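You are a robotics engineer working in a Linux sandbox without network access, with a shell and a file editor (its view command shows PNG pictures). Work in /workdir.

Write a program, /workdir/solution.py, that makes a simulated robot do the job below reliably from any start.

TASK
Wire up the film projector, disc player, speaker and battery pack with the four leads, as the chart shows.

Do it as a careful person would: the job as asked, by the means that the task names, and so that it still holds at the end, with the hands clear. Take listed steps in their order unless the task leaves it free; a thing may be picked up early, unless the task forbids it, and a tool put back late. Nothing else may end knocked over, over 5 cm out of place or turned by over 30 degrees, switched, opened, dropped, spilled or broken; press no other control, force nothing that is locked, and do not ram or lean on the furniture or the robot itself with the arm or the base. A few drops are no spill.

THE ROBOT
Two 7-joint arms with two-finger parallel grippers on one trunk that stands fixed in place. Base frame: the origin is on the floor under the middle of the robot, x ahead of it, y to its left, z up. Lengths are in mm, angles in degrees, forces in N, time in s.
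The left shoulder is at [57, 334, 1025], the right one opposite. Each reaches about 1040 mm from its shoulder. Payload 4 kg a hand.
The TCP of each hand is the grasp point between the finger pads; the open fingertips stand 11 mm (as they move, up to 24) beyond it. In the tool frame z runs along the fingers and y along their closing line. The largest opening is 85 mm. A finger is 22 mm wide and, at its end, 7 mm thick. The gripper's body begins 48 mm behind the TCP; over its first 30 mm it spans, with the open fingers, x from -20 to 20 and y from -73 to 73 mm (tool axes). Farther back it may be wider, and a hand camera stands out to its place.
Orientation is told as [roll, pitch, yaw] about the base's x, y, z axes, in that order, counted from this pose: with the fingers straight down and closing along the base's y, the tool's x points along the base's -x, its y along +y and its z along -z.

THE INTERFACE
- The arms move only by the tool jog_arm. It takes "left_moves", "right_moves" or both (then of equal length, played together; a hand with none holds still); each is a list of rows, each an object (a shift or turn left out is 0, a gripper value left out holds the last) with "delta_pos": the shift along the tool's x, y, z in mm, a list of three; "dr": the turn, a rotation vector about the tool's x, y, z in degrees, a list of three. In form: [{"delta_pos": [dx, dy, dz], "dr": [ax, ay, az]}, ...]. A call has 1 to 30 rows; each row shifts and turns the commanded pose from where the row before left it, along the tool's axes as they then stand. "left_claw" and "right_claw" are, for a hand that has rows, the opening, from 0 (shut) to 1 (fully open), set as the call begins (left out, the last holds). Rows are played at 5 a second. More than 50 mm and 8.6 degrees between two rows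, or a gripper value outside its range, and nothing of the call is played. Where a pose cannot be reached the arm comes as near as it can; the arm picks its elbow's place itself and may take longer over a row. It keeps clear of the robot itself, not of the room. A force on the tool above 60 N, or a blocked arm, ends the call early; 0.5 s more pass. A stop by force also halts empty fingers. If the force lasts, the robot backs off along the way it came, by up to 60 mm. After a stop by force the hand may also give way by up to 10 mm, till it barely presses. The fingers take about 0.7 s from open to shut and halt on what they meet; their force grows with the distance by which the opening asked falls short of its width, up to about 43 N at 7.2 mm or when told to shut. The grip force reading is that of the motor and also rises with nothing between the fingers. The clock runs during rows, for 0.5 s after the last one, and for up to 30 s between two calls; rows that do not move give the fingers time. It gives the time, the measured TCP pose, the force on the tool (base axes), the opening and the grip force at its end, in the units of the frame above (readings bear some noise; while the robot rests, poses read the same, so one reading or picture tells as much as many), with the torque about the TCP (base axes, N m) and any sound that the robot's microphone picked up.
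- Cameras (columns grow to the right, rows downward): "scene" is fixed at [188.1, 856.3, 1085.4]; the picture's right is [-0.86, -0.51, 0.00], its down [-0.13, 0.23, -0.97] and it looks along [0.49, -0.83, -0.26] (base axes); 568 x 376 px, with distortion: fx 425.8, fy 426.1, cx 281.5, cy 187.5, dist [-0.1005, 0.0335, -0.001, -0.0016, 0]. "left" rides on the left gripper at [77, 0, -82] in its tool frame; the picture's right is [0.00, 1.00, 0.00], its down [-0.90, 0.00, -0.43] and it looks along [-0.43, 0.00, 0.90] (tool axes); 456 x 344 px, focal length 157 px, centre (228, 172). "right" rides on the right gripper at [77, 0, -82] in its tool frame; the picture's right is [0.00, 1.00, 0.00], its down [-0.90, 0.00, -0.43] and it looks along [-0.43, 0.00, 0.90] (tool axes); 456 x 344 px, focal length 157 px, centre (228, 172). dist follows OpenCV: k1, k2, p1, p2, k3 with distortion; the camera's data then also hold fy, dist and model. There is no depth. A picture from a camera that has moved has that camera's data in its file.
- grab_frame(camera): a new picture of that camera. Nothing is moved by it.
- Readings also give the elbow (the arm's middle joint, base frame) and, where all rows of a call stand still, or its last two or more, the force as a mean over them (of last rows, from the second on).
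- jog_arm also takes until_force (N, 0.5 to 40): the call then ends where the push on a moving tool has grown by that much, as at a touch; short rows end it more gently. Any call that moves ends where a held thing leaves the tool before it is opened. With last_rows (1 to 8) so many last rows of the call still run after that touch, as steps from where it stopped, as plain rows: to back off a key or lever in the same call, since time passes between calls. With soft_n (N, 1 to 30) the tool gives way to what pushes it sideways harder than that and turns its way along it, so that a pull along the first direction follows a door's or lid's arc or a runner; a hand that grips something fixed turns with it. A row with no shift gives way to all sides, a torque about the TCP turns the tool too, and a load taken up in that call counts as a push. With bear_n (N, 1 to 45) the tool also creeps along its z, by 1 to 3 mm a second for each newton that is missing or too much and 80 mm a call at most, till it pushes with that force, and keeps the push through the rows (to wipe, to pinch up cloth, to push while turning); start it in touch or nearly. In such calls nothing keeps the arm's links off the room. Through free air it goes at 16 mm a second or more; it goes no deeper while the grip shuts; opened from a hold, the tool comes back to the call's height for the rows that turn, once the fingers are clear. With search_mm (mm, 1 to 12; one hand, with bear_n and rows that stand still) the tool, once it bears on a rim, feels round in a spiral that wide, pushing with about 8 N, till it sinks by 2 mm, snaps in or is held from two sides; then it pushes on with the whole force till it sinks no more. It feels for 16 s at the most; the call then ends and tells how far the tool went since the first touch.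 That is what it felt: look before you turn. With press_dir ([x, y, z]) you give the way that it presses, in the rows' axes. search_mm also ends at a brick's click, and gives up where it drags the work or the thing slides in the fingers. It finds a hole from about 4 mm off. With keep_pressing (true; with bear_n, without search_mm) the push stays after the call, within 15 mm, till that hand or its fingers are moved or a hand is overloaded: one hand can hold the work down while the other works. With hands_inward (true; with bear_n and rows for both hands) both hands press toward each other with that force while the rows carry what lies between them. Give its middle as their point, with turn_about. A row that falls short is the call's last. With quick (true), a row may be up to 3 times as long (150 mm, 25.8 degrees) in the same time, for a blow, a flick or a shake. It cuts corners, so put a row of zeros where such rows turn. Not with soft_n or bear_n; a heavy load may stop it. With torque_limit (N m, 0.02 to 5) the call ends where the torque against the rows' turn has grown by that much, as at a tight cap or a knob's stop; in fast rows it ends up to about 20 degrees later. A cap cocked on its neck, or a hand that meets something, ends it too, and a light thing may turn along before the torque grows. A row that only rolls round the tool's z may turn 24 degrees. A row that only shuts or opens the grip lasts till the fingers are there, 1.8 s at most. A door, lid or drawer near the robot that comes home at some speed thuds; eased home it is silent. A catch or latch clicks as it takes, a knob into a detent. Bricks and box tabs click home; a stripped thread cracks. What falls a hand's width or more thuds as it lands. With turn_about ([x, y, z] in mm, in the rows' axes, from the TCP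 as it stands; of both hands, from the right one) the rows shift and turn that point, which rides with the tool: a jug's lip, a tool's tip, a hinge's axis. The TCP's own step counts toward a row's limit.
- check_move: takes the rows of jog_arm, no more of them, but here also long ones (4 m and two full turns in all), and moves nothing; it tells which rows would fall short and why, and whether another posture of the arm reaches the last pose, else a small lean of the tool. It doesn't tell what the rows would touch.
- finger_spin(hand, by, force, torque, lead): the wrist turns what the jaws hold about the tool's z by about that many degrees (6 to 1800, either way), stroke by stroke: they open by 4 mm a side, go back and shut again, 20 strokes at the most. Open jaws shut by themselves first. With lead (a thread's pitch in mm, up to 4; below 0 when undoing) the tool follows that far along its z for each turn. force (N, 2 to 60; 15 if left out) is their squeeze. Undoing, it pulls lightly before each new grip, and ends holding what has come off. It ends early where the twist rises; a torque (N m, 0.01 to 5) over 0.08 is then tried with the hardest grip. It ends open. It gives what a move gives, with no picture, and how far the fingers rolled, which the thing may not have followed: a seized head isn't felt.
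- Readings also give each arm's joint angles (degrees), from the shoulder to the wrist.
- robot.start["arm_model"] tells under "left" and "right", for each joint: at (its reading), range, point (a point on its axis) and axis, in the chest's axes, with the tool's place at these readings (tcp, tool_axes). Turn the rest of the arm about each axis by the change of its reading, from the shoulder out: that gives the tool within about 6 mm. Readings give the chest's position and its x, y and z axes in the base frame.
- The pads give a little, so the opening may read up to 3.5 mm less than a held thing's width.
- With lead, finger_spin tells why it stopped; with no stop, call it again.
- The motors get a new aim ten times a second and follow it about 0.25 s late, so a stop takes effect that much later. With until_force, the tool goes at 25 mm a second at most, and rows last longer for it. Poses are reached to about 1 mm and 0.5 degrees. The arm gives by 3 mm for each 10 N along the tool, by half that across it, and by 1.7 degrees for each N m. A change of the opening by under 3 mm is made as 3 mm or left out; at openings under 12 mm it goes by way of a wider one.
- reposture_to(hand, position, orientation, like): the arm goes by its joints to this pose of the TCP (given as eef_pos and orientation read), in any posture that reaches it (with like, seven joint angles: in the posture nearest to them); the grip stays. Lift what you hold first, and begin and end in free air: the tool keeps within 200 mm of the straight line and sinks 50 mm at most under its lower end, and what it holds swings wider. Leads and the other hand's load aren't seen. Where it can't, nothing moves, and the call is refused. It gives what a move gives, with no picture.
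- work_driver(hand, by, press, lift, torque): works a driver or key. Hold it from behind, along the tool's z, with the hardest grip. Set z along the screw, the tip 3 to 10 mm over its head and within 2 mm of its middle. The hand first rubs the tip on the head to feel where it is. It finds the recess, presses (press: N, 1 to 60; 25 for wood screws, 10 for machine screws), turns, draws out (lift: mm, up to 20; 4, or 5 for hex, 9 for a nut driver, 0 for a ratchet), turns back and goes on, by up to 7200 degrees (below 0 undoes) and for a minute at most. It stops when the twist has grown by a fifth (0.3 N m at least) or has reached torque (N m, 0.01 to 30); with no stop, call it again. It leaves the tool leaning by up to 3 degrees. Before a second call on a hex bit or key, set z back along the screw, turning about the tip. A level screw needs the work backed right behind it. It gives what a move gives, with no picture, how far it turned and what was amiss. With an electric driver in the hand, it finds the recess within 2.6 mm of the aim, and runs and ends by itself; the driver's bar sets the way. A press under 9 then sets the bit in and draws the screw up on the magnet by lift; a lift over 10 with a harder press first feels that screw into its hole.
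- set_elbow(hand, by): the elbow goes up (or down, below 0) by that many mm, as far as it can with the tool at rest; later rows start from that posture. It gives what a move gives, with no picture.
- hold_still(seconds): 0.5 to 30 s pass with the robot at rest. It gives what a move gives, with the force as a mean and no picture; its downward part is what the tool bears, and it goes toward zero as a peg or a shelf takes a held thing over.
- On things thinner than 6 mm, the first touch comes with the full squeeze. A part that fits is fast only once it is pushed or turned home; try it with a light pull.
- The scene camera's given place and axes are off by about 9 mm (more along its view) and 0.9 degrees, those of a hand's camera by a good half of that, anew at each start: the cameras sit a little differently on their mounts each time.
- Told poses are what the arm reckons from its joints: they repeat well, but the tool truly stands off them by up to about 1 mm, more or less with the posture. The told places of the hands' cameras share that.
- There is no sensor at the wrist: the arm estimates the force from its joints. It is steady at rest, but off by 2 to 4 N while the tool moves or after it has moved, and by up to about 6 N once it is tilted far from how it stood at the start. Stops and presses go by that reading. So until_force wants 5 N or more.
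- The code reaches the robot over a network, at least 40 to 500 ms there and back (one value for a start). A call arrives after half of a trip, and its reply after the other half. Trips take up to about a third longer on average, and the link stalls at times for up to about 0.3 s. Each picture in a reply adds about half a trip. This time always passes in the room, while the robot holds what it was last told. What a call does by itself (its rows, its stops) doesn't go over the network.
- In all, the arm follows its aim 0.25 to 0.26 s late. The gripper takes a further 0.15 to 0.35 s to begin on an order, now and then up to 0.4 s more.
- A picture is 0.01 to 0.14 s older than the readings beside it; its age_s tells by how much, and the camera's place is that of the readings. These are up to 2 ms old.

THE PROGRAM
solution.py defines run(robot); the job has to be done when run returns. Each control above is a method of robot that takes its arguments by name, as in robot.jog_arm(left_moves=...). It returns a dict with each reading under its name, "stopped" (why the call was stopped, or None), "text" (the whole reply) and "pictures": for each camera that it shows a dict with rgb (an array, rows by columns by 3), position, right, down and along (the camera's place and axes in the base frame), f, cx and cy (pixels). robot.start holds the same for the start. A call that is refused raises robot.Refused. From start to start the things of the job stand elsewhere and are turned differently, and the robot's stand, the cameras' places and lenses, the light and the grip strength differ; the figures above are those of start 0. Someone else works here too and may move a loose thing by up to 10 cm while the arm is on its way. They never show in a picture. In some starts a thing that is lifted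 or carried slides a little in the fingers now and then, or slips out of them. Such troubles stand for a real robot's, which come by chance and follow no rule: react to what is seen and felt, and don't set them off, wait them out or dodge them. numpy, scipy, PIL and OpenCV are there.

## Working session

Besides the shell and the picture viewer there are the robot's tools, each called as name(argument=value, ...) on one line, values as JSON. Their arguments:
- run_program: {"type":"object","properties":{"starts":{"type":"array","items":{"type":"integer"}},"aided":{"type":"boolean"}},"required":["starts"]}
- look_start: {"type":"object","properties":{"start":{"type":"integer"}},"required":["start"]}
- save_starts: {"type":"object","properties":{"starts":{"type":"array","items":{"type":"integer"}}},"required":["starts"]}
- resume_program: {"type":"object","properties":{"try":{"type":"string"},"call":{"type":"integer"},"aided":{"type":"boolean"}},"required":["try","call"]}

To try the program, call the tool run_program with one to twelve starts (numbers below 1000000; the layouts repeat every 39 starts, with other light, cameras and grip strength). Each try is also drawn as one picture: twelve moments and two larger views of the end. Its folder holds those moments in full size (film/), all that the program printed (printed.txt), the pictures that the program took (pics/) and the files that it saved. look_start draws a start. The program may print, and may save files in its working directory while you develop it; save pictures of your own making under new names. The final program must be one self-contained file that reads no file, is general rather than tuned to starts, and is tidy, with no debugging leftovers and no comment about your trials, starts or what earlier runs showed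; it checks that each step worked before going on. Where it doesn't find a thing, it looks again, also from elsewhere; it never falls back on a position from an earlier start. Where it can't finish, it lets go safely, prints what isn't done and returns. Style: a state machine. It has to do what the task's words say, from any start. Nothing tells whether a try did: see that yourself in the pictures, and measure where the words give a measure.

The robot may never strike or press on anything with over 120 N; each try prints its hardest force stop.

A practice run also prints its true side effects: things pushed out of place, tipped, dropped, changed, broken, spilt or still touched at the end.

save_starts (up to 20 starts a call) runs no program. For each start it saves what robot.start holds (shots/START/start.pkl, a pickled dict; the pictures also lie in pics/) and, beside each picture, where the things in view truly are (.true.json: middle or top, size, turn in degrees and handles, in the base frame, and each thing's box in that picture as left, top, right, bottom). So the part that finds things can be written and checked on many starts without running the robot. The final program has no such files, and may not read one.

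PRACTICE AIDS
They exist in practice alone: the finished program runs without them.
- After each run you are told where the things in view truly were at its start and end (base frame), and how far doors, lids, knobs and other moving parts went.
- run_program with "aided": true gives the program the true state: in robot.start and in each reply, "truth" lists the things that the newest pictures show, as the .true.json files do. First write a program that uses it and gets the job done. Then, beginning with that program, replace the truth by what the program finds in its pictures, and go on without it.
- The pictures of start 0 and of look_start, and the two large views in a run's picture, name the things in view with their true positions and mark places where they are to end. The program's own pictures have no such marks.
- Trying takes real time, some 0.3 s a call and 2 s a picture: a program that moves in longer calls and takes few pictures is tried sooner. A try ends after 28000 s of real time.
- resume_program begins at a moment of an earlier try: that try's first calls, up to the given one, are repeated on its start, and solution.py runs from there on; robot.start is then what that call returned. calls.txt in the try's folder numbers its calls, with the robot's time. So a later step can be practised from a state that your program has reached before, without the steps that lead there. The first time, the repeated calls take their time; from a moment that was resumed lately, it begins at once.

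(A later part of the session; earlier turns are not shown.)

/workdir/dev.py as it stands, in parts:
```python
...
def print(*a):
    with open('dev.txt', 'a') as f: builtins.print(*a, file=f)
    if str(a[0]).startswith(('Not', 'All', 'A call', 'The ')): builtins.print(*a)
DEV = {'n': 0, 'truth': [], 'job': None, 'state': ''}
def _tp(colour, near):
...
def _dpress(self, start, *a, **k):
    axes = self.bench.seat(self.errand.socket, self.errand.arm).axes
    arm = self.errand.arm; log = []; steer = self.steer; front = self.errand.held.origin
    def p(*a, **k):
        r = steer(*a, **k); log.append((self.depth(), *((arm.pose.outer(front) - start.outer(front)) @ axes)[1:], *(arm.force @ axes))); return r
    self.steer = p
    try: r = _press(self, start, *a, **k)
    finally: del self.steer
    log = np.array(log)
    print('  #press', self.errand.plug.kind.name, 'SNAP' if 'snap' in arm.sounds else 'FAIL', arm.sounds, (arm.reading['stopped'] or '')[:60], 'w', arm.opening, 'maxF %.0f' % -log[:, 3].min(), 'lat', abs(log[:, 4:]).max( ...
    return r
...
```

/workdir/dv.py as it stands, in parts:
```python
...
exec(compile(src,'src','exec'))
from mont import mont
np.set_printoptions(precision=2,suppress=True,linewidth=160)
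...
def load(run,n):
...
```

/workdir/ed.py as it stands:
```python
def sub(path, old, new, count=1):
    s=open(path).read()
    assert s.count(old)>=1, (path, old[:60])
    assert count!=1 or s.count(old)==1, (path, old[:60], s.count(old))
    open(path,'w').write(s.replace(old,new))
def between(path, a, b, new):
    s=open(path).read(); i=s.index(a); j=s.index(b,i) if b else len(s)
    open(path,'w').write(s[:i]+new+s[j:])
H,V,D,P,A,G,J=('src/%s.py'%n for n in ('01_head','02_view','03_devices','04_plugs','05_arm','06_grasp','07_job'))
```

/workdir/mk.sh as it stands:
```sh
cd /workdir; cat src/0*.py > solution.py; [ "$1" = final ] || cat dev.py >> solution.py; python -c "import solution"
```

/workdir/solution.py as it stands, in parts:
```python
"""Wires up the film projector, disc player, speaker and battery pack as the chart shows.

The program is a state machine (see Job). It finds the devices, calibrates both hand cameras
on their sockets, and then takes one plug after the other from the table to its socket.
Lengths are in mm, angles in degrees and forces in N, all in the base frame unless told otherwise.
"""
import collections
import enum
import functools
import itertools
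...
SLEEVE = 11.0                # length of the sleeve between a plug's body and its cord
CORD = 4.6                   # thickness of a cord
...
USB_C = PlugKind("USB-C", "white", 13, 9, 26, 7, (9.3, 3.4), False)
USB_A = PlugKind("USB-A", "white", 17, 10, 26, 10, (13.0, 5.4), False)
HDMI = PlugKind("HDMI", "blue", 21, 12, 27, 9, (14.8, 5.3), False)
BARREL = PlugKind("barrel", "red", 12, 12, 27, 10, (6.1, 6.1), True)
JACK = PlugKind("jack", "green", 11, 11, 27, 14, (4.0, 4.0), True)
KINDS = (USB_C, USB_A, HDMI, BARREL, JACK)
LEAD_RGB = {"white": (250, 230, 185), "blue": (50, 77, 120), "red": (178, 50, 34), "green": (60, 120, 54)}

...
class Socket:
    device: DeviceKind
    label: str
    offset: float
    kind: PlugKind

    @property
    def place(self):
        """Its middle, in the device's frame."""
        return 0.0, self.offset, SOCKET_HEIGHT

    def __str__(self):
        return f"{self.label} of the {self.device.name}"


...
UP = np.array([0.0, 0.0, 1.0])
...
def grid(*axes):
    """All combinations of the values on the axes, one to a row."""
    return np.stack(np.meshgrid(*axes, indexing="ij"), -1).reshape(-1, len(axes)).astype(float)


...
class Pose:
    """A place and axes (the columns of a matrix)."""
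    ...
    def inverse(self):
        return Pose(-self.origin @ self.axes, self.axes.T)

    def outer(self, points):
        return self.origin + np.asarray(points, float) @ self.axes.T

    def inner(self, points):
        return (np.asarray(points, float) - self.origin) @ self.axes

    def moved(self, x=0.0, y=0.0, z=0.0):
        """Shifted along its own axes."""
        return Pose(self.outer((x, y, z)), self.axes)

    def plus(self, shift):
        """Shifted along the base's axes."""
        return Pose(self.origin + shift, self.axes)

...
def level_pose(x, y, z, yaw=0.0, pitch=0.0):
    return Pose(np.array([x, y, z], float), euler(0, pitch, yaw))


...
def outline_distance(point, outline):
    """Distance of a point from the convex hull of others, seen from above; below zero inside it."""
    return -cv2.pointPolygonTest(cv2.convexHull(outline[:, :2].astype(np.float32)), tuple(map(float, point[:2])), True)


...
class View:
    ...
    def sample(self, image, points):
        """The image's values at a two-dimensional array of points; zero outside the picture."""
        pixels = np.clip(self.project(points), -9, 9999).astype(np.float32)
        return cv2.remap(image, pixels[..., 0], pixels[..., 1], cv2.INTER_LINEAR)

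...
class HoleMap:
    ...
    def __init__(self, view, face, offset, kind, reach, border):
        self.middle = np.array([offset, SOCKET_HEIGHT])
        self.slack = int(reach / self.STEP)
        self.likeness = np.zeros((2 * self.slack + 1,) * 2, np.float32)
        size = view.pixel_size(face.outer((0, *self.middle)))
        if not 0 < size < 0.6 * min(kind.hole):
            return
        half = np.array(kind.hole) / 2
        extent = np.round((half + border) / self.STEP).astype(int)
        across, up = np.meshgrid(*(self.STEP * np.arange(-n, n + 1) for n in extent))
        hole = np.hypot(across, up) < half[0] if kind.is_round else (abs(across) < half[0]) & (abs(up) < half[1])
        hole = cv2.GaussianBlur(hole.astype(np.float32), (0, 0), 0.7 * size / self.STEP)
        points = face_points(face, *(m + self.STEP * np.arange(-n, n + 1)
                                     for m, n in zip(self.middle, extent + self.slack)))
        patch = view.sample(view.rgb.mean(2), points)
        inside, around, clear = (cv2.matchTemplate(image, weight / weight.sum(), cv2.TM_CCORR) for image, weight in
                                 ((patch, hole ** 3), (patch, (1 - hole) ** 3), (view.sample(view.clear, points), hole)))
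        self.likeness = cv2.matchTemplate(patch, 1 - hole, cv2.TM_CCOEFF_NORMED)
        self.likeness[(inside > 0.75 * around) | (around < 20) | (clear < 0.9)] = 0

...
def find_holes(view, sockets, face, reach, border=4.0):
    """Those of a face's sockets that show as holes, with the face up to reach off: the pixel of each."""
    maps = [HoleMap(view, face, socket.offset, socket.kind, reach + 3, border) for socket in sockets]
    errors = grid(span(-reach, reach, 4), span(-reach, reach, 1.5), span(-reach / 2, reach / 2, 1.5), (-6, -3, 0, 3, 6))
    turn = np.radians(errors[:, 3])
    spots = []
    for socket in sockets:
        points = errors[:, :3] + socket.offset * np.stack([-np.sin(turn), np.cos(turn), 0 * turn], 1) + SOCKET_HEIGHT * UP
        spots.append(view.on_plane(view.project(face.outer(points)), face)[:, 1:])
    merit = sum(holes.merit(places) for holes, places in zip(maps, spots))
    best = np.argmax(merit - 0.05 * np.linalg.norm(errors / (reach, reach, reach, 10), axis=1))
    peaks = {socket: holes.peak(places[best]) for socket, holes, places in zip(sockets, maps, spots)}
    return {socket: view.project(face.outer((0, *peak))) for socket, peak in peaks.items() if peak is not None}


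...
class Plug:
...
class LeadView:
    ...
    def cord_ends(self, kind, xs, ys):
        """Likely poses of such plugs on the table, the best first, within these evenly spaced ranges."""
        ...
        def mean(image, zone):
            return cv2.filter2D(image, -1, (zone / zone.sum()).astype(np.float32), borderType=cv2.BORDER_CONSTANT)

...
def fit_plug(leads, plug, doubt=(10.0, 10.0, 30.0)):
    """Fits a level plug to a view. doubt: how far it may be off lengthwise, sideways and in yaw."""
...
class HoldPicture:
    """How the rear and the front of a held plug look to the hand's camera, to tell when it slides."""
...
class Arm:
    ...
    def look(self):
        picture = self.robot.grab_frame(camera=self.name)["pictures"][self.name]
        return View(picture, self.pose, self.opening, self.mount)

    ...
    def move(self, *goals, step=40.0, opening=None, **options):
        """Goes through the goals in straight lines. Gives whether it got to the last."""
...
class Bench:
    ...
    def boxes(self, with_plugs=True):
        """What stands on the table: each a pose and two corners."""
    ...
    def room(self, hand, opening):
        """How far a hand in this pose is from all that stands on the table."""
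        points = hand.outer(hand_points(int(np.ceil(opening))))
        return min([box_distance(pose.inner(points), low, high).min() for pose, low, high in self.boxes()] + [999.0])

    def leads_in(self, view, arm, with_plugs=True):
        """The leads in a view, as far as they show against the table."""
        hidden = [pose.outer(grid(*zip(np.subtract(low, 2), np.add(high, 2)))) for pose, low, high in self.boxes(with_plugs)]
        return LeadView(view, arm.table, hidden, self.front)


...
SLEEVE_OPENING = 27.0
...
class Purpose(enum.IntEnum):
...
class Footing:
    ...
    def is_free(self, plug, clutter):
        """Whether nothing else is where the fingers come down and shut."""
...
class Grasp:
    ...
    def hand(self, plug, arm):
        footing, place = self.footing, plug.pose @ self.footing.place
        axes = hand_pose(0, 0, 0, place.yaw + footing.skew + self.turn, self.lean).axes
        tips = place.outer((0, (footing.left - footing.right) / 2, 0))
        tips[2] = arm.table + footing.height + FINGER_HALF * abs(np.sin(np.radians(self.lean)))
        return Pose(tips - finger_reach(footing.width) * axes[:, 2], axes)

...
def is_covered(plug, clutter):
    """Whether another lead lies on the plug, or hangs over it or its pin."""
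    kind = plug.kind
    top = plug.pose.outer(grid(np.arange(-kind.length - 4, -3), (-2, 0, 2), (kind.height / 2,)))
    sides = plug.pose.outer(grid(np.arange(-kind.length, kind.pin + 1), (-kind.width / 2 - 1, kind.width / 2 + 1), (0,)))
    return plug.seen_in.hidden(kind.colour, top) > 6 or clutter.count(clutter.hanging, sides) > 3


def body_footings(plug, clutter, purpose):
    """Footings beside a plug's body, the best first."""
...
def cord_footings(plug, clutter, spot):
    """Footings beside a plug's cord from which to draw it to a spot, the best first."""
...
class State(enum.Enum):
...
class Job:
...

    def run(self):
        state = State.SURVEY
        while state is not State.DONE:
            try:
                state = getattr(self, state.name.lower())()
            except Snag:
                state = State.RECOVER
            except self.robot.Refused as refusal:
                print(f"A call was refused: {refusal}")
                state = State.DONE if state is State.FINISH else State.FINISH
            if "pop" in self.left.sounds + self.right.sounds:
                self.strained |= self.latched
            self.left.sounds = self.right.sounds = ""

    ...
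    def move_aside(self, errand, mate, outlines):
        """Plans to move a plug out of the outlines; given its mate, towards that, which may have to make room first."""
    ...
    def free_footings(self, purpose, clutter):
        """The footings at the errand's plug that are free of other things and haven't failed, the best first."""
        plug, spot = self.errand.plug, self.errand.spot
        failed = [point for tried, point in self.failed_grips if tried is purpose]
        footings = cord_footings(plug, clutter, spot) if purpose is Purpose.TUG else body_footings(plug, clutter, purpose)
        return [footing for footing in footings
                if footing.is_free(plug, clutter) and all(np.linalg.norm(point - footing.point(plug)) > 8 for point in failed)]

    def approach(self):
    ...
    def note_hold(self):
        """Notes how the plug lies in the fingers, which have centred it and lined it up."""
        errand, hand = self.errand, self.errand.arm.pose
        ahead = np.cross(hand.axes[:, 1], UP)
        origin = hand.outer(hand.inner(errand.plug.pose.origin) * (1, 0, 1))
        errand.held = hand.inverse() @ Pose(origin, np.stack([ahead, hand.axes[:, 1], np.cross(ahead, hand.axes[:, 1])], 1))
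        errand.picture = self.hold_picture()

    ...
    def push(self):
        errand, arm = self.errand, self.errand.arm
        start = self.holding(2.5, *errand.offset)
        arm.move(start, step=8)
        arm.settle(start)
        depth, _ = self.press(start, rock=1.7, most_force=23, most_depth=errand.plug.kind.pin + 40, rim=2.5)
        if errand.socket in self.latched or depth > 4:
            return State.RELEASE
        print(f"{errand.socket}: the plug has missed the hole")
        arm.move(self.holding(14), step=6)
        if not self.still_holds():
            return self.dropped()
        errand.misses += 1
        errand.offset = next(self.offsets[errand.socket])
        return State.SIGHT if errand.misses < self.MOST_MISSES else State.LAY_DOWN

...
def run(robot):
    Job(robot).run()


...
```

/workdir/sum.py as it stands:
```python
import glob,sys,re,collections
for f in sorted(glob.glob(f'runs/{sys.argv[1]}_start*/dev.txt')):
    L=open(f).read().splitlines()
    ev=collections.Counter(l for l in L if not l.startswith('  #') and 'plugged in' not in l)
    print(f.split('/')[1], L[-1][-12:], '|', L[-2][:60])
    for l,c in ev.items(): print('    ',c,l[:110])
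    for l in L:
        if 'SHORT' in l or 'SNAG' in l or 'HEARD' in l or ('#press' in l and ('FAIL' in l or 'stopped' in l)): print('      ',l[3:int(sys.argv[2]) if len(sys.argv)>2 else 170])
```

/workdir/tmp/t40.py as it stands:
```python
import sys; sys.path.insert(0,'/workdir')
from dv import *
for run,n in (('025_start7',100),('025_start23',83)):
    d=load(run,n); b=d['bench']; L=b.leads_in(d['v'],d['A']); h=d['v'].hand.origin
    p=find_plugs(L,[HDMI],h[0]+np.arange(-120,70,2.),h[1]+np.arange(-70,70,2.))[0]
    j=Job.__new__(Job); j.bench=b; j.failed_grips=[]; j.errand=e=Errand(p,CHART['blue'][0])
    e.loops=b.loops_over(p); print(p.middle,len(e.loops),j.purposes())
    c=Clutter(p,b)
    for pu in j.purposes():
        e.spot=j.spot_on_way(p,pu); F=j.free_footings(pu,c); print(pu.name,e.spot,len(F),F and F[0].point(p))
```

View /workdir/tmp/m.png

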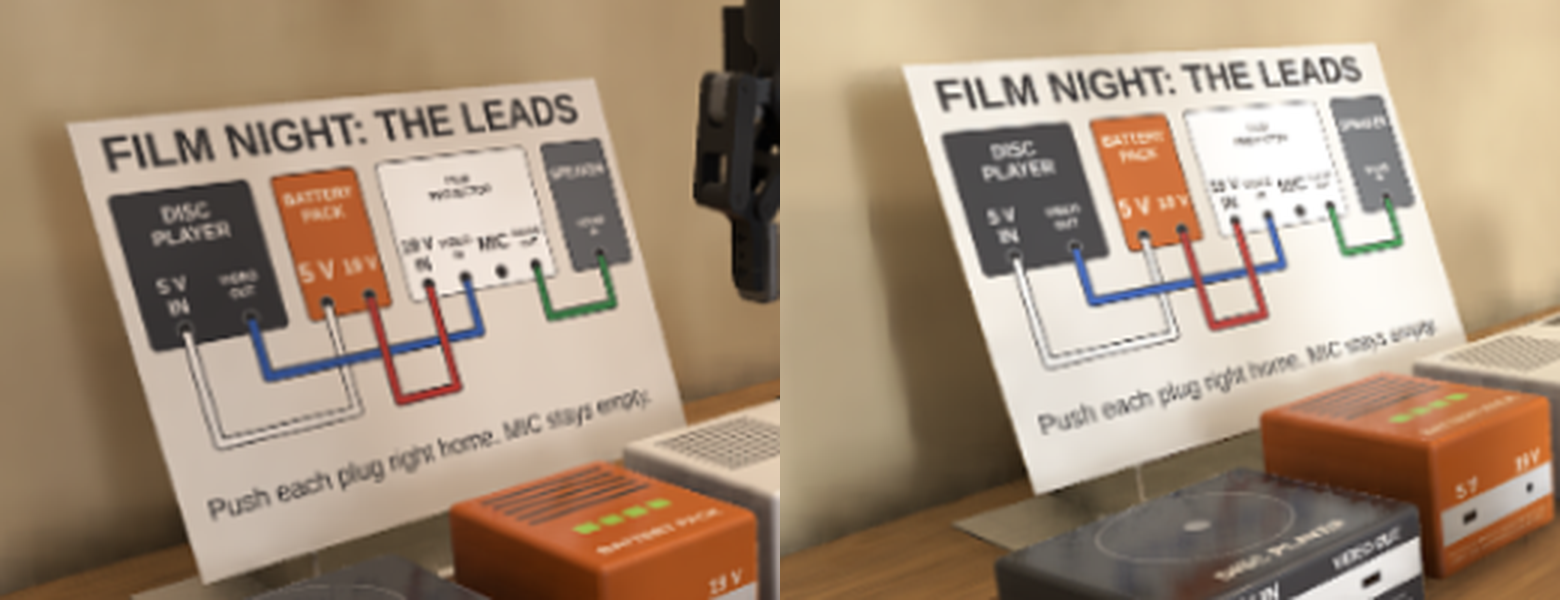

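```bash
cd /workdir && cat src/0*.py > tmp/all.py && python - <<'EOF'
import ast,re,collections
s=open('/workdir/tmp/all.py').read(); t=ast.parse(s)
words=collections.Counter(re.findall(r'[A-Za-z_]\w*',re.sub(r'""".*?"""|#.*?\n','\n',s,flags=re.S)))
for n in ast.walk(t):
    names=[]
    if isinstance(n,(ast.FunctionDef,ast.ClassDef)): names=[n.name]
    elif isinstance(n,ast.Name) and isinstance(n.ctx,ast.Store): names=[n.id]
    elif isinstance(n,ast.Attribute) and isinstance(n.ctx,ast.Store): names=[n.attr]
    for x in names:
        if words[x]<2: print('unused',x,n.lineno)
# unused locals / args
for f in ast.walk(t):
    if isinstance(f,ast.FunctionDef):
        st={n.id for n in ast.walk(f) if isinstance(n,ast.Name) and isinstance(n.ctx,ast.Store)}|{a.arg for a in f.args.args}
        ld={n.id for n in ast.walk(f) if isinstance(n,ast.Name) and isinstance(n.ctx,ast.Load)}
        u=st-ld-{'_','self'}
        if u: print('local',f.name,u)
for i,l in enumerate(s.splitlines(),1):
    if len(l)>120: print(i,len(l),l)
EOF
grep -n "\.pitch\b" src/*.py
```

```text
unused KINDS 51
unused __str__ 89
unused __matmul__ 146
unused survey 1324
unused choose 1430
unused approach 1560
unused grip 1594
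unused release 1759
unused lay_down 1775
unused recover 1813
unused inspect 1834
unused reseat 1863
unused finish 1901
387 121                                  ((patch, hole ** 3), (patch, (1 - hole) ** 3), (view.sample(view.clear, points), hole)))
419 122         points = errors[:, :3] + socket.offset * np.stack([-np.sin(turn), np.cos(turn), 0 * turn], 1) + SOCKET_HEIGHT * UP
536 128         return outline_distance(self.middle, outline) < self.kind.width / 2 + 3 or outline_distance(self.sleeve, outline) < CORD
614 121         pose = level_pose(*plug.pose.outer((-plug.kind.length - SLEEVE, 0, 0))[:2], self.table + CORD / 2, plug.pose.yaw)
752 121     fits = [fit_plug(leads, Plug(kind, pose, seen_in=leads)) for kind in kinds for pose in leads.cord_ends(kind, xs, ys)]
969 125         hidden = [pose.outer(grid(*zip(np.subtract(low, 2), np.add(high, 2)))) for pose, low, high in self.boxes(with_plugs)]
1102 121     sides = plug.pose.outer(grid(np.arange(-kind.length, kind.pin + 1), (-kind.width / 2 - 1, kind.width / 2 + 1), (0,)))
1161 126     return all(bench.room(pose, SLEEVE_OPENING) > 3 for pose in (hand.plus((10, 0, 0)), hand.moved(z=-25), hand.moved(z=-50)))
1380 121                 if len(seen) >= least and likeness > 0.5 and (seen or np.linalg.norm(pattern.origin - found.origin) < 6):
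1386 124         stands = ((90, 120, 0, 35), (75, 90, -25, 30), (75, 90, 25, 30), (60, 110, 0, 45), (60, 62, 0, 10), (45, 56, 0, 20))
1464 128                 in_loop = any(outline_distance(point, loop) < 22 for loop in loops for point in (plug.middle, plug.pose.origin))
1467 122                     return self.move_aside(errand, mate, loops + [courses[other] for other in courses if other != colour])
1556 122         footings = cord_footings(plug, clutter, spot) if purpose is Purpose.TUG else body_footings(plug, clutter, purpose)
1558 127                 if footing.is_free(plug, clutter) and all(np.linalg.norm(point - footing.point(plug)) > 8 for point in failed)]
1616 122             footing = replace(footing, purpose=Purpose.SHIFT, width=arm.opening)      # a twisted cord has rolled the plug
1639 124         errand.held = hand.inverse() @ Pose(origin, np.stack([ahead, hand.axes[:, 1], np.cross(ahead, hand.axes[:, 1])], 1))
1644 122         return HoldPicture(self.bench.leads_in(arm.look(), arm), Plug(self.errand.plug.kind, arm.pose @ self.errand.held))
1825 121             arm.move(arm.aim.plus((min(0.0, 470 - arm.aim.origin[0]), 0, max(0.0, arm.table + 180 - arm.aim.origin[2]))))
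1910 128                 print(f"Not done: {socket}", "holds a plug that may not be fast" if socket in self.bench.filled else "is empty")
```

```bash
cd /workdir && cp -r src tmp/src_before_tidy && python - <<'EOF'
from ed import *
sub(H,'KINDS = (USB_C, USB_A, HDMI, BARREL, JACK)\n','')
sub(H,'''
    @property
    def pitch(self):
        return -np.degrees(np.arcsin(self.axes[2, 0]))
''','')
sub('dev.py',"DEV = {'n'","Pose.pitch = property(lambda self: -np.degrees(np.arcsin(self.axes[2, 0])))\nDEV = {'n'")
sub('dv.py',"from mont import mont","KINDS = (USB_C, USB_A, HDMI, BARREL, JACK)\nfrom mont import mont")
between(H,'"""Wires up','import collections','''"""Wires up the film projector, disc player, speaker and battery pack as the chart shows.

The program is a state machine (see State and Job). It finds the devices, calibrates both hand cameras on their
sockets, and then takes one plug after the other from the table to its socket, where it pushes it until it snaps home.
Plugs that lie in the way of other leads are moved aside first. At the end it looks at each socket once more.

Lengths are in mm, angles in degrees and forces in N, all in the base frame unless told otherwise.
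"""
''')
sub(D,'''        patch = view.sample(view.rgb.mean(2), points)
        inside, around, clear = (cv2.matchTemplate(image, weight / weight.sum(), cv2.TM_CCORR) for image, weight in
                                 ((patch, hole ** 3), (patch, (1 - hole) ** 3), (view.sample(view.clear, points), hole)))
''','''        patch, shows = view.sample(view.rgb.mean(2), points), view.sample(view.clear, points)
        inside, around, clear = (cv2.matchTemplate(image, weight / weight.sum(), cv2.TM_CCORR)
                                 for image, weight in ((patch, hole ** 3), (patch, (1 - hole) ** 3), (shows, hole)))
''')
sub(D,'''    turn = np.radians(errors[:, 3])
    spots = []
''','''    turn = np.radians(errors[:, 3])
    leftward = np.stack([-np.sin(turn), np.cos(turn), 0 * turn], 1)
    spots = []
''')
sub(D,"socket.offset * np.stack([-np.sin(turn), np.cos(turn), 0 * turn], 1) + SOCKET","socket.offset * leftward + SOCKET")
sub(P,'''self.kind.width / 2 + 3 or outline_distance(self.sleeve, outline) < CORD''','''self.kind.width / 2 + 3 or \\
            outline_distance(self.sleeve, outline) < CORD''')
sub(P,'''        pose = level_pose(*plug.pose.outer((-plug.kind.length - SLEEVE, 0, 0))[:2], self.table + CORD / 2, plug.pose.yaw)
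''','''        x, y, _ = plug.pose.outer((-plug.kind.length - SLEEVE, 0, 0))
        pose = level_pose(x, y, self.table + CORD / 2, plug.pose.yaw)
''')
sub(P,'''    fits = [fit_plug(leads, Plug(kind, pose, seen_in=leads)) for kind in kinds for pose in leads.cord_ends(kind, xs, ys)]
''','''    fits = [fit_plug(leads, Plug(kind, pose, seen_in=leads))
            for kind in kinds for pose in leads.cord_ends(kind, xs, ys)]
''')
sub(A,'''np.add(high, 2)))) for pose, low, high in self.boxes(with_plugs)]''','''np.add(high, 2))))
                  for pose, low, high in self.boxes(with_plugs)]''')
sub(G,'''    kind = plug.kind
    top = plug.pose.outer(grid(np.arange(-kind.length - 4, -3), (-2, 0, 2), (kind.height / 2,)))
    sides = plug.pose.outer(grid(np.arange(-kind.length, kind.pin + 1), (-kind.width / 2 - 1, kind.width / 2 + 1), (0,)))
''','''    kind, side = plug.kind, plug.kind.width / 2 + 1
    top = plug.pose.outer(grid(np.arange(-kind.length - 4, -3), (-2, 0, 2), (kind.height / 2,)))
    sides = plug.pose.outer(grid(np.arange(-kind.length, kind.pin + 1), (-side, side), (0,)))
''')
sub(G,'''    return all(bench.room(pose, SLEEVE_OPENING) > 3 for pose in (hand.plus((10, 0, 0)), hand.moved(z=-25), hand.moved(z=-50)))
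''','''    """Whether the hand can come to this pose from above, and push on from it."""
    poses = hand.moved(z=-50), hand.moved(z=-25), hand.plus((10, 0, 0))
    return all(bench.room(pose, SLEEVE_OPENING) > 3 for pose in poses)
''')
sub(J,'''                if len(seen) >= least and likeness > 0.5 and (seen or np.linalg.norm(pattern.origin - found.origin) < 6):
''','''                is_steady = seen or np.linalg.norm(pattern.origin - found.origin) < 6
                if len(seen) >= least and likeness > 0.5 and is_steady:
''')
sub(J,'''        stands = ((90, 120, 0, 35), (75, 90, -25, 30), (75, 90, 25, 30), (60, 110, 0, 45), (60, 62, 0, 10), (45, 56, 0, 20))
''','''        """Looks at sockets from many sides, and at the shut fingers, until each camera's place is sure."""
        stands = ((90, 120, 0, 35), (75, 90, -25, 30), (75, 90, 25, 30),
                  (60, 110, 0, 45), (60, 62, 0, 10), (45, 56, 0, 20))
''')
sub(J,'''                in_loop = any(outline_distance(point, loop) < 22 for loop in loops for point in (plug.middle, plug.pose.origin))
''','''                in_loop = any(outline_distance(point, loop) < 22
                              for loop in loops for point in (plug.middle, plug.pose.origin))
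''')
sub(J,'''                    return self.move_aside(errand, mate, loops + [courses[other] for other in courses if other != colour])
''','''                    others = [courses[other] for other in courses if other != colour]
                    return self.move_aside(errand, mate, loops + others)
''')
sub(J,'''        plug, spot = self.errand.plug, self.errand.spot
        failed = [point for tried, point in self.failed_grips if tried is purpose]
        footings = cord_footings(plug, clutter, spot) if purpose is Purpose.TUG else body_footings(plug, clutter, purpose)
        return [footing for footing in footings
                if footing.is_free(plug, clutter) and all(np.linalg.norm(point - footing.point(plug)) > 8 for point in failed)]
''','''        plug = self.errand.plug
        if purpose is Purpose.TUG:
            footings = cord_footings(plug, clutter, self.errand.spot)
        else:
            footings = body_footings(plug, clutter, purpose)
        failed = [point for tried, point in self.failed_grips if tried is purpose]
        return [footing for footing in footings if footing.is_free(plug, clutter)
                and all(np.linalg.norm(point - footing.point(plug)) > 8 for point in failed)]
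''')
sub(J,'''width=arm.opening)      # a twisted cord has rolled the plug''','''width=arm.opening)    # a twisted cord has rolled the plug''')
sub(J,'''        ahead = np.cross(hand.axes[:, 1], UP)
        origin = hand.outer(hand.inner(errand.plug.pose.origin) * (1, 0, 1))
        errand.held = hand.inverse() @ Pose(origin, np.stack([ahead, hand.axes[:, 1], np.cross(ahead, hand.axes[:, 1])], 1))
''','''        left = hand.axes[:, 1]
        ahead = np.cross(left, UP)
        origin = hand.outer(hand.inner(errand.plug.pose.origin) * (1, 0, 1))
        errand.held = hand.inverse() @ Pose(origin, np.stack([ahead, left, np.cross(ahead, left)], 1))
''')
sub(J,'''        arm = self.errand.arm
        return HoldPicture(self.bench.leads_in(arm.look(), arm), Plug(self.errand.plug.kind, arm.pose @ self.errand.held))
''','''        errand, arm = self.errand, self.errand.arm
        return HoldPicture(self.bench.leads_in(arm.look(), arm), Plug(errand.plug.kind, arm.pose @ errand.held))
''')
sub(J,'''            arm.move(arm.aim.plus((min(0.0, 470 - arm.aim.origin[0]), 0, max(0.0, arm.table + 180 - arm.aim.origin[2]))))
''','''            x, _, z = arm.aim.origin
            arm.move(arm.aim.plus((min(0.0, 470 - x), 0, max(0.0, arm.table + 180 - z))))
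''')
sub(J,'''                print(f"Not done: {socket}", "holds a plug that may not be fast" if socket in self.bench.filled else "is empty")
''','''                lack = "holds a plug that may not be fast" if socket in self.bench.filled else "is empty"
                print(f"Not done: {socket} {lack}.")
''')
sub(J,'''    def run(self):
        state = State.SURVEY''','''    def run(self):
        """Each state is the method of its name, which does its step and gives the next state."""
        state = State.SURVEY''')
EOF
sh mk.sh && python -c "
import ast;ast.parse(open('solution.py').read())" && awk 'length>120' src/*.py; python tmp/t40.py
```

```text
[626.76 218.52 744.87] 1 [<Purpose.PLUG_IN: 1>, <Purpose.SHIFT: 2>, <Purpose.TUG: 3>]
PLUG_IN [665.04 275.04 738.89] 8 [625.76 218.47 744.87]
SHIFT [665.04 275.04 738.89] 20 [625.76 218.47 744.87]
TUG [567.76 152.52 741.17] 110 [582.39 215.4  741.17]
[577.67 207.1  745.34] 1 [<Purpose.PLUG_IN: 1>, <Purpose.SHIFT: 2>, <Purpose.TUG: 3>]
PLUG_IN [613.21 275.55 739.35] 0 []
SHIFT [613.21 275.55 739.35] 3 [586.09 208.28 745.34]
TUG [512.67 153.1  741.64] 115 [538.64 201.09 741.64]
```

run_program(starts=[1014,1015,1017,1019,1020,1023,1024,1025,1030,1031,1033,1035])

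```text
start 1014: the program ran to its end; ended at 557 s after 399 calls; force stops 0; side effects: none; picture: runs/028_start1014/film.png
truly, at the start (base frame, mm): white lead middle [457.0, 356.0, 738.0]; white plug middle [537.0, 440.0, 745.0], turned -81.0 degrees; white plug middle [560.0, 301.0, 745.0], turned -81.0 degrees; blue lead middle [546.0, 33.0, 742.0]; blue plug middle [654.0, 166.0, 746.0], turned -91.0 degrees; blue plug middle [648.0, -104.0, 746.0], turned -91.0 degrees; red lead middle [589.0, 18.0, 742.0]; red plug middle [686.0, 27.0, 746.0], turned -113.0 degrees; red plug middle [651.0, -57.0, 746.0], turned -113.0 degrees; green lead middle [558.0, -234.0, 742.0]; green plug middle [654.0, -196.0, 745.0], turned -98.0 degrees; green plug middle [640.0, -295.0, 745.0], turned -98.0 degrees; disc player middle [795.0, 370.0, 774.0], turned -90.0 degrees; battery pack middle [810.0, 180.0, 788.0], turned -90.0 degrees
truly, at the end (base frame, mm): white lead middle [633.0, 318.0, 758.0]; white plug middle [715.0, 418.0, 776.0], turned -89.0 degrees; white plug middle [715.0, 214.0, 776.0], turned -93.0 degrees; blue lead middle [629.0, 160.0, 753.0]; blue plug middle [716.0, 328.0, 776.0], turned -90.0 degrees; blue plug middle [715.0, -13.0, 776.0], turned -91.0 degrees; red lead middle [630.0, 100.0, 761.0]; red plug middle [716.0, 147.0, 776.0], turned -90.0 degrees; red plug middle [715.0, 50.0, 776.0], turned -90.0 degrees; green lead middle [630.0, -203.0, 764.0]; green plug middle [719.0, -140.0, 776.0], turned -90.0 degrees
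All four leads are plugged in.

start 1015: the program ran to its end; ended at 516 s after 397 calls; force stops 0; side effects: none; picture: runs/028_start1015/film.png
truly, at the start (base frame, mm): white lead middle [489.0, 321.0, 742.0]; white plug middle [580.0, 393.0, 744.0], turned -89.0 degrees; white plug middle [584.0, 253.0, 745.0], turned -89.0 degrees; blue lead middle [413.0, -26.0, 731.0]; blue plug middle [499.0, 122.0, 746.0], turned -84.0 degrees; blue plug middle [531.0, -147.0, 746.0], turned -83.0 degrees; red lead middle [512.0, -87.0, 742.0]; red plug middle [592.0, -31.0, 746.0], turned -82.0 degrees; red plug middle [604.0, -120.0, 746.0], turned -82.0 degrees; green lead middle [534.0, -345.0, 742.0]; green plug middle [630.0, -306.0, 745.0], turned -97.0 degrees; green plug middle [618.0, -406.0, 745.0], turned -97.0 degrees; battery pack middle [744.0, 129.0, 788.0], turned -89.0 degrees; speaker middle [760.0, -315.0, 825.0], turned -90.0 degrees; disc player middle [760.0, 320.0, 774.0], turned -90.0 degrees; film projector middle [771.0, -95.0, 788.0], turned -90.0 degrees
truly, at the end (base frame, mm): white lead middle [578.0, 269.0, 758.0]; white plug middle [665.0, 365.0, 776.0], turned -90.0 degrees; white plug middle [650.0, 160.0, 776.0], turned -90.0 degrees; blue lead middle [578.0, 110.0, 754.0]; blue plug middle [666.0, 275.0, 776.0], turned -90.0 degrees; blue plug middle [666.0, -62.0, 776.0], turned -90.0 degrees; red lead middle [574.0, 44.0, 762.0]; red plug middle [651.0, 94.0, 776.0], turned -89.0 degrees; red plug middle [667.0, 0.0, 776.0], turned -89.0 degrees; green lead middle [581.0, -249.0, 762.0]; green plug middle [668.0, -190.0, 776.0], turned -90.0 degrees; green plug middle [668.0, -315.0, 777.0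], turned -90.0 degrees
All four leads are plugged in.

start 1017: the program ran to its end; ended at 640 s after 441 calls; force stops 0; side effects: none; picture: runs/028_start1017/film.png
truly, at the start (base frame, mm): white lead middle [494.0, 297.0, 742.0]; white plug middle [573.0, 381.0, 744.0], turned -80.0 degrees; white plug middle [597.0, 244.0, 745.0], turned -80.0 degrees; blue lead middle [425.0, 93.0, 735.0]; blue plug middle [569.0, 184.0, 746.0], turned -110.0 degrees; blue plug middle [478.0, -70.0, 746.0], turned -110.0 degrees; red lead middle [544.0, -161.0, 742.0]; red plug middle [639.0, -139.0, 746.0], turned -105.0 degrees; red plug middle [616.0, -226.0, 746.0], turned -105.0 degrees; green lead middle [487.0, -360.0, 742.0]; green plug middle [539.0, -271.0, 745.0], turned -59.0 degrees; green plug middle [590.0, -357.0, 745.0], turned -59.0 degrees; battery pack middle [760.0, 130.0, 788.0], turned -90.0 degrees; disc player middle [757.0, 322.0, 774.0], turned -91.0 degrees; film projector middle [771.0, -95.0, 788.0], turned -90.0 degrees
truly, at the end (base frame, mm): white lead middle [583.0, 266.0, 758.0]; white plug middle [665.0, 366.0, 776.0], turned -89.0 degrees; white plug middle [665.0, 164.0, 776.0], turned -90.0 degrees; blue lead middle [579.0, 108.0, 754.0]; blue plug middle [666.0, 276.0, 776.0], turned -90.0 degrees; blue plug middle [666.0, -63.0, 776.0], turned -90.0 degrees; red lead middle [581.0, 50.0, 761.0]; red plug middle [666.0, 97.0, 776.0], turned -90.0 degrees; red plug middle [666.0, 0.0, 775.0], turned -89.0 degrees; green lead middle [581.0, -250.0, 761.0]; green plug middle [668.0, -190.0, 776.0], turned -90.0 degrees; green plug middle [669.0, -315.0, 776.0], turned -89.0 degrees
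All four leads are plugged in.

start 1019: the program ran to its end; ended at 550 s after 412 calls; force stops 0; side effects: none; picture: runs/028_start1019/film.png
truly, at the start (base frame, mm): white lead middle [463.0, 421.0, 742.0]; white plug middle [561.0, 482.0, 744.0], turned -95.0 degrees; white plug middle [550.0, 343.0, 745.0], turned -95.0 degrees; blue lead middle [416.0, 169.0, 731.0]; blue plug middle [541.0, 282.0, 746.0], turned -100.0 degrees; blue plug middle [492.0, 17.0, 746.0], turned -99.0 degrees; red lead middle [533.0, -38.0, 742.0]; red plug middle [628.0, -11.0, 746.0], turned -101.0 degrees; red plug middle [608.0, -99.0, 746.0], turned -101.0 degrees; green lead middle [455.0, -227.0, 742.0]; green plug middle [530.0, -157.0, 745.0], turned -76.0 degrees; green plug middle [555.0, -253.0, 745.0], turned -76.0 degrees; speaker middle [760.0, -215.0, 825.0], turned -90.0 degrees
truly, at the end (base frame, mm): white lead middle [576.0, 369.0, 756.0]; white plug middle [664.0, 463.0, 775.0], turned -86.0 degrees; white plug middle [654.0, 267.0, 776.0], turned -91.0 degrees; blue lead middle [576.0, 209.0, 754.0]; blue plug middle [665.0, 374.0, 776.0], turned -88.0 degrees; blue plug middle [666.0, 37.0, 776.0], turned -90.0 degrees; red lead middle [575.0, 150.0, 762.0]; red plug middle [653.0, 201.0, 776.0], turned -91.0 degrees; red plug middle [667.0, 100.0, 776.0], turned -90.0 degrees; green lead middle [580.0, -152.0, 763.0]; green plug middle [668.0, -90.0, 776.0], turned -90.0 degrees; green plug middle [668.0, -215.0, 776.0], turned -90.0 degrees; disc player middle [761.0, 420.0, 774.0], turned -90.0 degrees
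All four leads are plugged in.

start 1020: the program ran to its end; ended at 599 s after 481 calls; force stops 0; side effects: none; picture: runs/028_start1020/film.png
truly, at the start (base frame, mm): white lead middle [456.0, 311.0, 742.0]; white plug middle [528.0, 402.0, 744.0], turned -76.0 degrees; white plug middle [564.0, 266.0, 745.0], turned -76.0 degrees; blue lead middle [468.0, 89.0, 742.0]; blue plug middle [584.0, 215.0, 746.0], turned -95.0 degrees; blue plug middle [562.0, -54.0, 746.0], turned -95.0 degrees; red lead middle [503.0, -145.0, 744.0]; red plug middle [596.0, -115.0, 746.0], turned -100.0 degrees; red plug middle [581.0, -203.0, 746.0], turned -100.0 degrees; green lead middle [533.0, -211.0, 742.0]; green plug middle [627.0, -169.0, 745.0], turned -95.0 degrees; green plug middle [619.0, -269.0, 745.0], turned -95.0 degrees; film projector middle [771.0, -95.0, 788.0], turned -90.0 degrees; speaker middle [760.0, -315.0, 825.0], turned -90.0 degrees
truly, at the end (base frame, mm): white lead middle [583.0, 266.0, 758.0]; white plug middle [665.0, 365.0, 776.0], turned -89.0 degrees; white plug middle [666.0, 164.0, 776.0], turned -92.0 degrees; blue lead middle [579.0, 107.0, 753.0]; blue plug middle [666.0, 275.0, 776.0], turned -90.0 degrees; blue plug middle [666.0, -62.0, 776.0], turned -90.0 degrees; red lead middle [582.0, 47.0, 762.0]; red plug middle [666.0, 97.0, 776.0], turned -90.0 degrees; red plug middle [666.0, 0.0, 776.0], turned -90.0 degrees; green lead middle [580.0, -251.0, 763.0]; green plug middle [668.0, -190.0, 776.0], turned -90.0 degrees; green plug middle [668.0, -315.0, 776.0], turned -91.0 degrees
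All four leads are plugged in.

start 1023: the program ran to its end; ended at 627 s after 411 calls; force stops 0; side effects: none; picture: runs/028_start1023/film.png
truly, at the start (base frame, mm): white lead middle [412.0, 300.0, 739.0]; white plug middle [485.0, 389.0, 744.0], turned -77.0 degrees; white plug middle [518.0, 253.0, 745.0], turned -77.0 degrees; blue lead middle [447.0, 96.0, 740.0]; blue plug middle [580.0, 203.0, 746.0], turned -103.0 degrees; blue plug middle [518.0, -59.0, 746.0], turned -103.0 degrees; red lead middle [512.0, -134.0, 742.0]; red plug middle [607.0, -110.0, 746.0], turned -103.0 degrees; red plug middle [586.0, -197.0, 746.0], turned -103.0 degrees; green lead middle [483.0, -313.0, 742.0]; green plug middle [572.0, -261.0, 745.0], turned -89.0 degrees; green plug middle [575.0, -361.0, 745.0], turned -89.0 degrees; speaker middle [760.0, -315.0, 825.0], turned -90.0 degrees; film projector middle [771.0, -95.0, 788.0], turned -90.0 degrees; battery pack middle [760.0, 130.0, 788.0], turned -90.0 degrees
truly, at the end (base frame, mm): white lead middle [582.0, 264.0, 757.0]; white plug middle [664.0, 365.0, 775.0], turned -86.0 degrees; white plug middle [666.0, 163.0, 776.0], turned -90.0 degrees; blue lead middle [579.0, 110.0, 753.0]; blue plug middle [666.0, 277.0, 776.0], turned -92.0 degrees; blue plug middle [665.0, -62.0, 776.0], turned -90.0 degrees; red lead middle [581.0, 50.0, 763.0]; red plug middle [666.0, 97.0, 776.0], turned -90.0 degrees; red plug middle [666.0, 0.0, 776.0], turned -90.0 degrees; green lead middle [580.0, -250.0, 761.0]; green plug middle [667.0, -189.0, 776.0], turned -90.0 degrees
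All four leads are plugged in.

start 1024: the program ran to its end; ended at 688 s after 406 calls; force stops 0; side effects: none; picture: runs/028_start1024/film.png
truly, at the start (base frame, mm): white lead middle [508.0, 350.0, 742.0]; white plug middle [599.0, 422.0, 744.0], turned -89.0 degrees; white plug middle [602.0, 282.0, 745.0], turned -89.0 degrees; blue lead middle [482.0, 69.0, 742.0]; blue plug middle [591.0, 200.0, 746.0], turned -92.0 degrees; blue plug middle [583.0, -70.0, 746.0], turned -92.0 degrees; red lead middle [484.0, -171.0, 742.0]; red plug middle [565.0, -117.0, 746.0], turned -84.0 degrees; red plug middle [575.0, -206.0, 746.0], turned -84.0 degrees; green lead middle [505.0, -280.0, 742.0]; green plug middle [607.0, -262.0, 745.0], turned -109.0 degrees; green plug middle [574.0, -357.0, 745.0], turned -109.0 degrees; battery pack middle [760.0, 130.0, 788.0], turned -90.0 degrees; speaker middle [760.0, -315.0, 825.0], turned -90.0 degrees; film projector middle [771.0, -95.0, 788.0], turned -90.0 degrees
truly, at the end (base frame, mm): white lead middle [583.0, 265.0, 758.0]; white plug middle [665.0, 364.0, 776.0], turned -90.0 degrees; white plug middle [666.0, 164.0, 776.0], turned -91.0 degrees; blue lead middle [579.0, 107.0, 753.0]; blue plug middle [666.0, 274.0, 775.0], turned -90.0 degrees; blue plug middle [666.0, -62.0, 776.0], turned -90.0 degrees; red lead middle [581.0, 51.0, 762.0]; red plug middle [666.0, 97.0, 776.0], turned -90.0 degrees; red plug middle [666.0, 1.0, 776.0], turned -90.0 degrees; green lead middle [581.0, -249.0, 762.0]; green plug middle [668.0, -189.0, 776.0], turned -90.0 degrees; green plug middle [668.0, -315.0, 776.0], turned -90.0 degrees
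All four leads are plugged in.

start 1025: the program ran to its end; ended at 564 s after 436 calls; force stops 0; side effects: none; picture: runs/028_start1025/film.png
truly, at the start (base frame, mm): white lead middle [498.0, 437.0, 742.0]; white plug middle [614.0, 440.0, 744.0], turned -126.0 degrees; white plug middle [533.0, 326.0, 745.0], turned -126.0 degrees; blue lead middle [478.0, 110.0, 742.0]; blue plug middle [619.0, 207.0, 746.0], turned -108.0 degrees; blue plug middle [538.0, -50.0, 746.0], turned -108.0 degrees; red lead middle [513.0, -148.0, 742.0]; red plug middle [598.0, -101.0, 746.0], turned -89.0 degrees; red plug middle [600.0, -191.0, 746.0], turned -89.0 degrees; green lead middle [464.0, -279.0, 742.0]; green plug middle [564.0, -253.0, 745.0], turned -104.0 degrees; green plug middle [539.0, -349.0, 745.0], turned -104.0 degrees; speaker middle [760.0, -315.0, 825.0], turned -90.0 degrees; film projector middle [771.0, -95.0, 788.0], turned -90.0 degrees
truly, at the end (base frame, mm): white lead middle [583.0, 266.0, 758.0]; white plug middle [665.0, 365.0, 776.0], turned -90.0 degrees; white plug middle [665.0, 163.0, 776.0], turned -91.0 degrees; blue lead middle [579.0, 107.0, 754.0]; blue plug middle [666.0, 275.0, 776.0], turned -90.0 degrees; blue plug middle [666.0, -63.0, 776.0], turned -90.0 degrees; red lead middle [581.0, 50.0, 761.0]; red plug middle [665.0, 97.0, 775.0], turned -90.0 degrees; red plug middle [666.0, 0.0, 776.0], turned -90.0 degrees; green lead middle [581.0, -249.0, 762.0]; green plug middle [668.0, -190.0, 776.0], turned -90.0 degrees; green plug middle [669.0, -315.0, 776.0], turned -90.0 degrees
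All four leads are plugged in.

start 1030: the program ran to its end; ended at 702 s after 458 calls; force stops 0; side effects: none; picture: runs/028_start1030/film.png
truly, at the start (base frame, mm): white lead middle [585.0, 305.0, 742.0]; white plug middle [681.0, 370.0, 744.0], turned -93.0 degrees; white plug middle [674.0, 230.0, 745.0], turned -93.0 degrees; blue lead middle [531.0, -28.0, 743.0]; blue plug middle [613.0, 122.0, 746.0], turned -81.0 degrees; blue plug middle [655.0, -145.0, 746.0], turned -81.0 degrees; red lead middle [573.0, -158.0, 742.0]; red plug middle [656.0, -108.0, 746.0], turned -87.0 degrees; red plug middle [662.0, -198.0, 746.0], turned -87.0 degrees; green lead middle [568.0, -397.0, 742.0]; green plug middle [654.0, -340.0, 745.0], turned -86.0 degrees; green plug middle [662.0, -440.0, 745.0], turned -86.0 degrees; speaker middle [810.0, -415.0, 825.0], turned -90.0 degrees; battery pack middle [786.0, 28.0, 788.0], turned -86.0 degrees; film projector middle [821.0, -195.0, 788.0], turned -90.0 degrees
truly, at the end (base frame, mm): white lead middle [626.0, 169.0, 757.0]; white plug middle [714.0, 266.0, 775.0], turned -93.0 degrees; white plug middle [694.0, 58.0, 776.0], turned -89.0 degrees; blue lead middle [627.0, 11.0, 753.0]; blue plug middle [716.0, 175.0, 776.0], turned -90.0 degrees; blue plug middle [716.0, -162.0, 776.0], turned -91.0 degrees; red lead middle [622.0, -60.0, 762.0]; red plug middle [697.0, -8.0, 776.0], turned -87.0 degrees; red plug middle [717.0, -100.0, 776.0], turned -90.0 degrees; green lead middle [631.0, -352.0, 763.0]; green plug middle [719.0, -290.0, 776.0], turned -90.0 degrees; green plug middle [718.0, -415.0, 776.0], turned -90.0 degrees; speaker middle [810.0, -415.0, 825.0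], turned -90.0 degrees
All four leads are plugged in.

start 1031: the program ran to its end; ended at 648 s after 434 calls; force stops 0; side effects: none; picture: runs/028_start1031/film.png
truly, at the start (base frame, mm): white lead middle [512.0, 410.0, 742.0]; white plug middle [623.0, 445.0, 744.0], turned -110.0 degrees; white plug middle [576.0, 313.0, 745.0], turned -110.0 degrees; blue lead middle [495.0, 106.0, 739.0]; blue plug middle [582.0, 253.0, 746.0], turned -83.0 degrees; blue plug middle [616.0, -15.0, 746.0], turned -83.0 degrees; red lead middle [598.0, -69.0, 742.0]; red plug middle [685.0, -17.0, 746.0], turned -92.0 degrees; red plug middle [681.0, -106.0, 746.0], turned -92.0 degrees; green lead middle [556.0, -218.0, 742.0]; green plug middle [658.0, -202.0, 745.0], turned -110.0 degrees; green plug middle [623.0, -296.0, 745.0], turned -110.0 degrees; battery pack middle [796.0, 178.0, 788.0], turned -89.0 degrees; disc player middle [810.0, 370.0, 774.0], turned -90.0 degrees
truly, at the end (base frame, mm): white lead middle [627.0, 317.0, 757.0]; white plug middle [714.0, 414.0, 775.0], turned -86.0 degrees; white plug middle [699.0, 210.0, 776.0], turned -90.0 degrees; blue lead middle [628.0, 160.0, 753.0]; blue plug middle [716.0, 325.0, 776.0], turned -90.0 degrees; blue plug middle [716.0, -13.0, 776.0], turned -90.0 degrees; red lead middle [626.0, 82.0, 761.0]; red plug middle [702.0, 144.0, 776.0], turned -89.0 degrees; red plug middle [716.0, 50.0, 776.0], turned -90.0 degrees; green lead middle [630.0, -200.0, 763.0]; green plug middle [717.0, -140.0, 776.0], turned -90.0 degrees; green plug middle [718.0, -265.0, 777.0], turned -90.0 degrees
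All four leads are plugged in.

start 1033: the program ran to its end; ended at 571 s after 432 calls; force stops 0; side effects: none; picture: runs/028_start1033/film.png
truly, at the start (base frame, mm): white lead middle [532.0, 381.0, 742.0]; white plug middle [614.0, 463.0, 744.0], turned -82.0 degrees; white plug middle [634.0, 324.0, 745.0], turned -82.0 degrees; blue lead middle [424.0, 70.0, 733.0]; blue plug middle [546.0, 189.0, 746.0], turned -98.0 degrees; blue plug middle [507.0, -79.0, 746.0], turned -98.0 degrees; red lead middle [529.0, -187.0, 742.0]; red plug middle [605.0, -132.0, 746.0], turned -78.0 degrees; red plug middle [624.0, -220.0, 746.0], turned -78.0 degrees; green lead middle [435.0, -271.0, 742.0]; green plug middle [533.0, -237.0, 745.0], turned -99.0 degrees; green plug middle [516.0, -335.0, 745.0], turned -99.0 degrees; speaker middle [739.0, -313.0, 825.0], turned -90.0 degrees; film projector middle [771.0, -95.0, 788.0], turned -90.0 degrees
truly, at the end (base frame, mm): white lead middle [583.0, 263.0, 757.0]; white plug middle [665.0, 365.0, 776.0], turned -90.0 degrees; white plug middle [666.0, 164.0, 776.0], turned -91.0 degrees; blue lead middle [578.0, 108.0, 753.0]; blue plug middle [666.0, 275.0, 776.0], turned -90.0 degrees; blue plug middle [666.0, -62.0, 776.0], turned -90.0 degrees; red lead middle [582.0, 57.0, 762.0]; red plug middle [666.0, 98.0, 776.0], turned -90.0 degrees; red plug middle [667.0, 1.0, 776.0], turned -90.0 degrees; green lead middle [570.0, -242.0, 761.0]; green plug middle [669.0, -190.0, 776.0], turned -90.0 degrees; green plug middle [645.0, -313.0, 776.0], turned -90.0 degrees; speaker middle [739.0, -313.0, 825.0], turned -90.0 degrees
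All four leads are plugged in.

start 1035: the program ran to its end; ended at 613 s after 442 calls; force stops 0; side effects: none; picture: runs/028_start1035/film.png
truly, at the start (base frame, mm): white lead middle [480.0, 313.0, 742.0]; white plug middle [535.0, 415.0, 744.0], turned -66.0 degrees; white plug middle [594.0, 288.0, 745.0], turned -66.0 degrees; blue lead middle [499.0, 72.0, 742.0]; blue plug middle [573.0, 227.0, 746.0], turned -78.0 degrees; blue plug middle [631.0, -37.0, 746.0], turned -78.0 degrees; red lead middle [517.0, -147.0, 742.0]; red plug middle [614.0, -133.0, 746.0], turned -109.0 degrees; red plug middle [584.0, -218.0, 746.0], turned -109.0 degrees; green lead middle [489.0, -328.0, 742.0]; green plug middle [570.0, -264.0, 745.0], turned -81.0 degrees; green plug middle [586.0, -362.0, 745.0], turned -81.0 degrees; speaker middle [751.0, -317.0, 825.0], turned -89.0 degrees; film projector middle [771.0, -95.0, 788.0], turned -90.0 degrees; battery pack middle [748.0, 132.0, 788.0], turned -92.0 degrees
truly, at the end (base frame, mm): white lead middle [577.0, 274.0, 756.0]; white plug middle [665.0, 367.0, 775.0], turned -87.0 degrees; white plug middle [653.0, 168.0, 775.0], turned -92.0 degrees; blue lead middle [578.0, 114.0, 753.0]; blue plug middle [666.0, 279.0, 776.0], turned -93.0 degrees; blue plug middle [666.0, -62.0, 776.0], turned -91.0 degrees; red lead middle [575.0, 51.0, 762.0]; red plug middle [652.0, 102.0, 776.0], turned -92.0 degrees; red plug middle [667.0, 1.0, 776.0], turned -90.0 degrees; green lead middle [576.0, -252.0, 763.0]; green plug middle [668.0, -189.0, 776.0], turned -90.0 degrees; green plug middle [658.0, -318.0, 776.0], turned -89.0 degrees; speaker middle [751.0, -317.0, 825.0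], turned -89.0 degrees
All four leads are plugged in.
```

```bash
cd /workdir && python sum.py 028 260 | grep -v "moved out of"; ls runs/028_start1035 | grep -v "^v" 
```

```text
028_start1014  v104 t=557  | All four leads are plugged in.
028_start1015  v101 t=516  | All four leads are plugged in.
028_start1017  v103 t=640  | All four leads are plugged in.
028_start1019  v102 t=550  | All four leads are plugged in.
028_start1020  v106 t=599  | All four leads are plugged in.
     1 19 V IN of the film projector: the plug is laid down to be taken anew
     1 VIDEO OUT of the disc player: the plug hasn't snapped home
     1 VIDEO OUT of the disc player: pressed home
       press HDMI FAIL   w 20.9 maxF 29 lat [2.2 7.6] off [0.6 1. ] 0.1:4(-0.7) 0.9:8(-1.0) 2.6:8(-0.7) 3.1:12(-0.7) 3.9:13(-1.0) 4.0:15(-0.7) 4.2:17(-0.4) 4.8:18(-0.8) 4.9:22(-0.9) 4.9:25(-0.9) 4.9:25(-0.9) 5.0:26(-0.8) 5.0:26(-0.8) 5.2:25(-0.5) 5.2:25(-0.5) 5.2:
028_start1023  v102 t=627  | All four leads are plugged in.
028_start1024  v101 t=688  | All four leads are plugged in.
028_start1025  v116 t=564  | All four leads are plugged in.
028_start1030  v118 t=702  | All four leads are plugged in.
028_start1031  v109 t=648  | All four leads are plugged in.
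     1 VIDEO IN of the film projector: the plug is laid down to be taken anew
028_start1033  v112 t=571  | All four leads are plugged in.
028_start1035  v101 t=612  | All four leads are plugged in.
calls.txt
dev.txt
film
film.png
pics
printed.txt
solution.py
```

```bash
cd /workdir && cat > tmp/t45.py <<'EOF'
import glob,pickle,numpy as np,sys
for r in sorted(glob.glob('runs/02[2-7]_start*')):
    last={}; 
    for f in sorted(glob.glob(r+'/v*.pkl')):
        d=pickle.load(open(f,'rb'))
        for t in d['truth']:
            n=t['name']; c=np.array(t['centre'])
            if 'plug' in n: continue
            if 'lead' in n and d['state'] not in('survey','calibrate'): continue
            if n in last and np.linalg.norm(c-last[n][0])>(8 if 'lead' in n else 5):
                mv=c-last[n][0]
                if 'lead' in n or mv[0]<-2 or abs(mv[1])>8: print(r[5:],n,last[n][1],'->',f[-8:-4],d['state'],mv.round())
            last[n]=(c,f[-8:-4])
EOF
python tmp/t45.py | head -40
```

```text
(no output)
```

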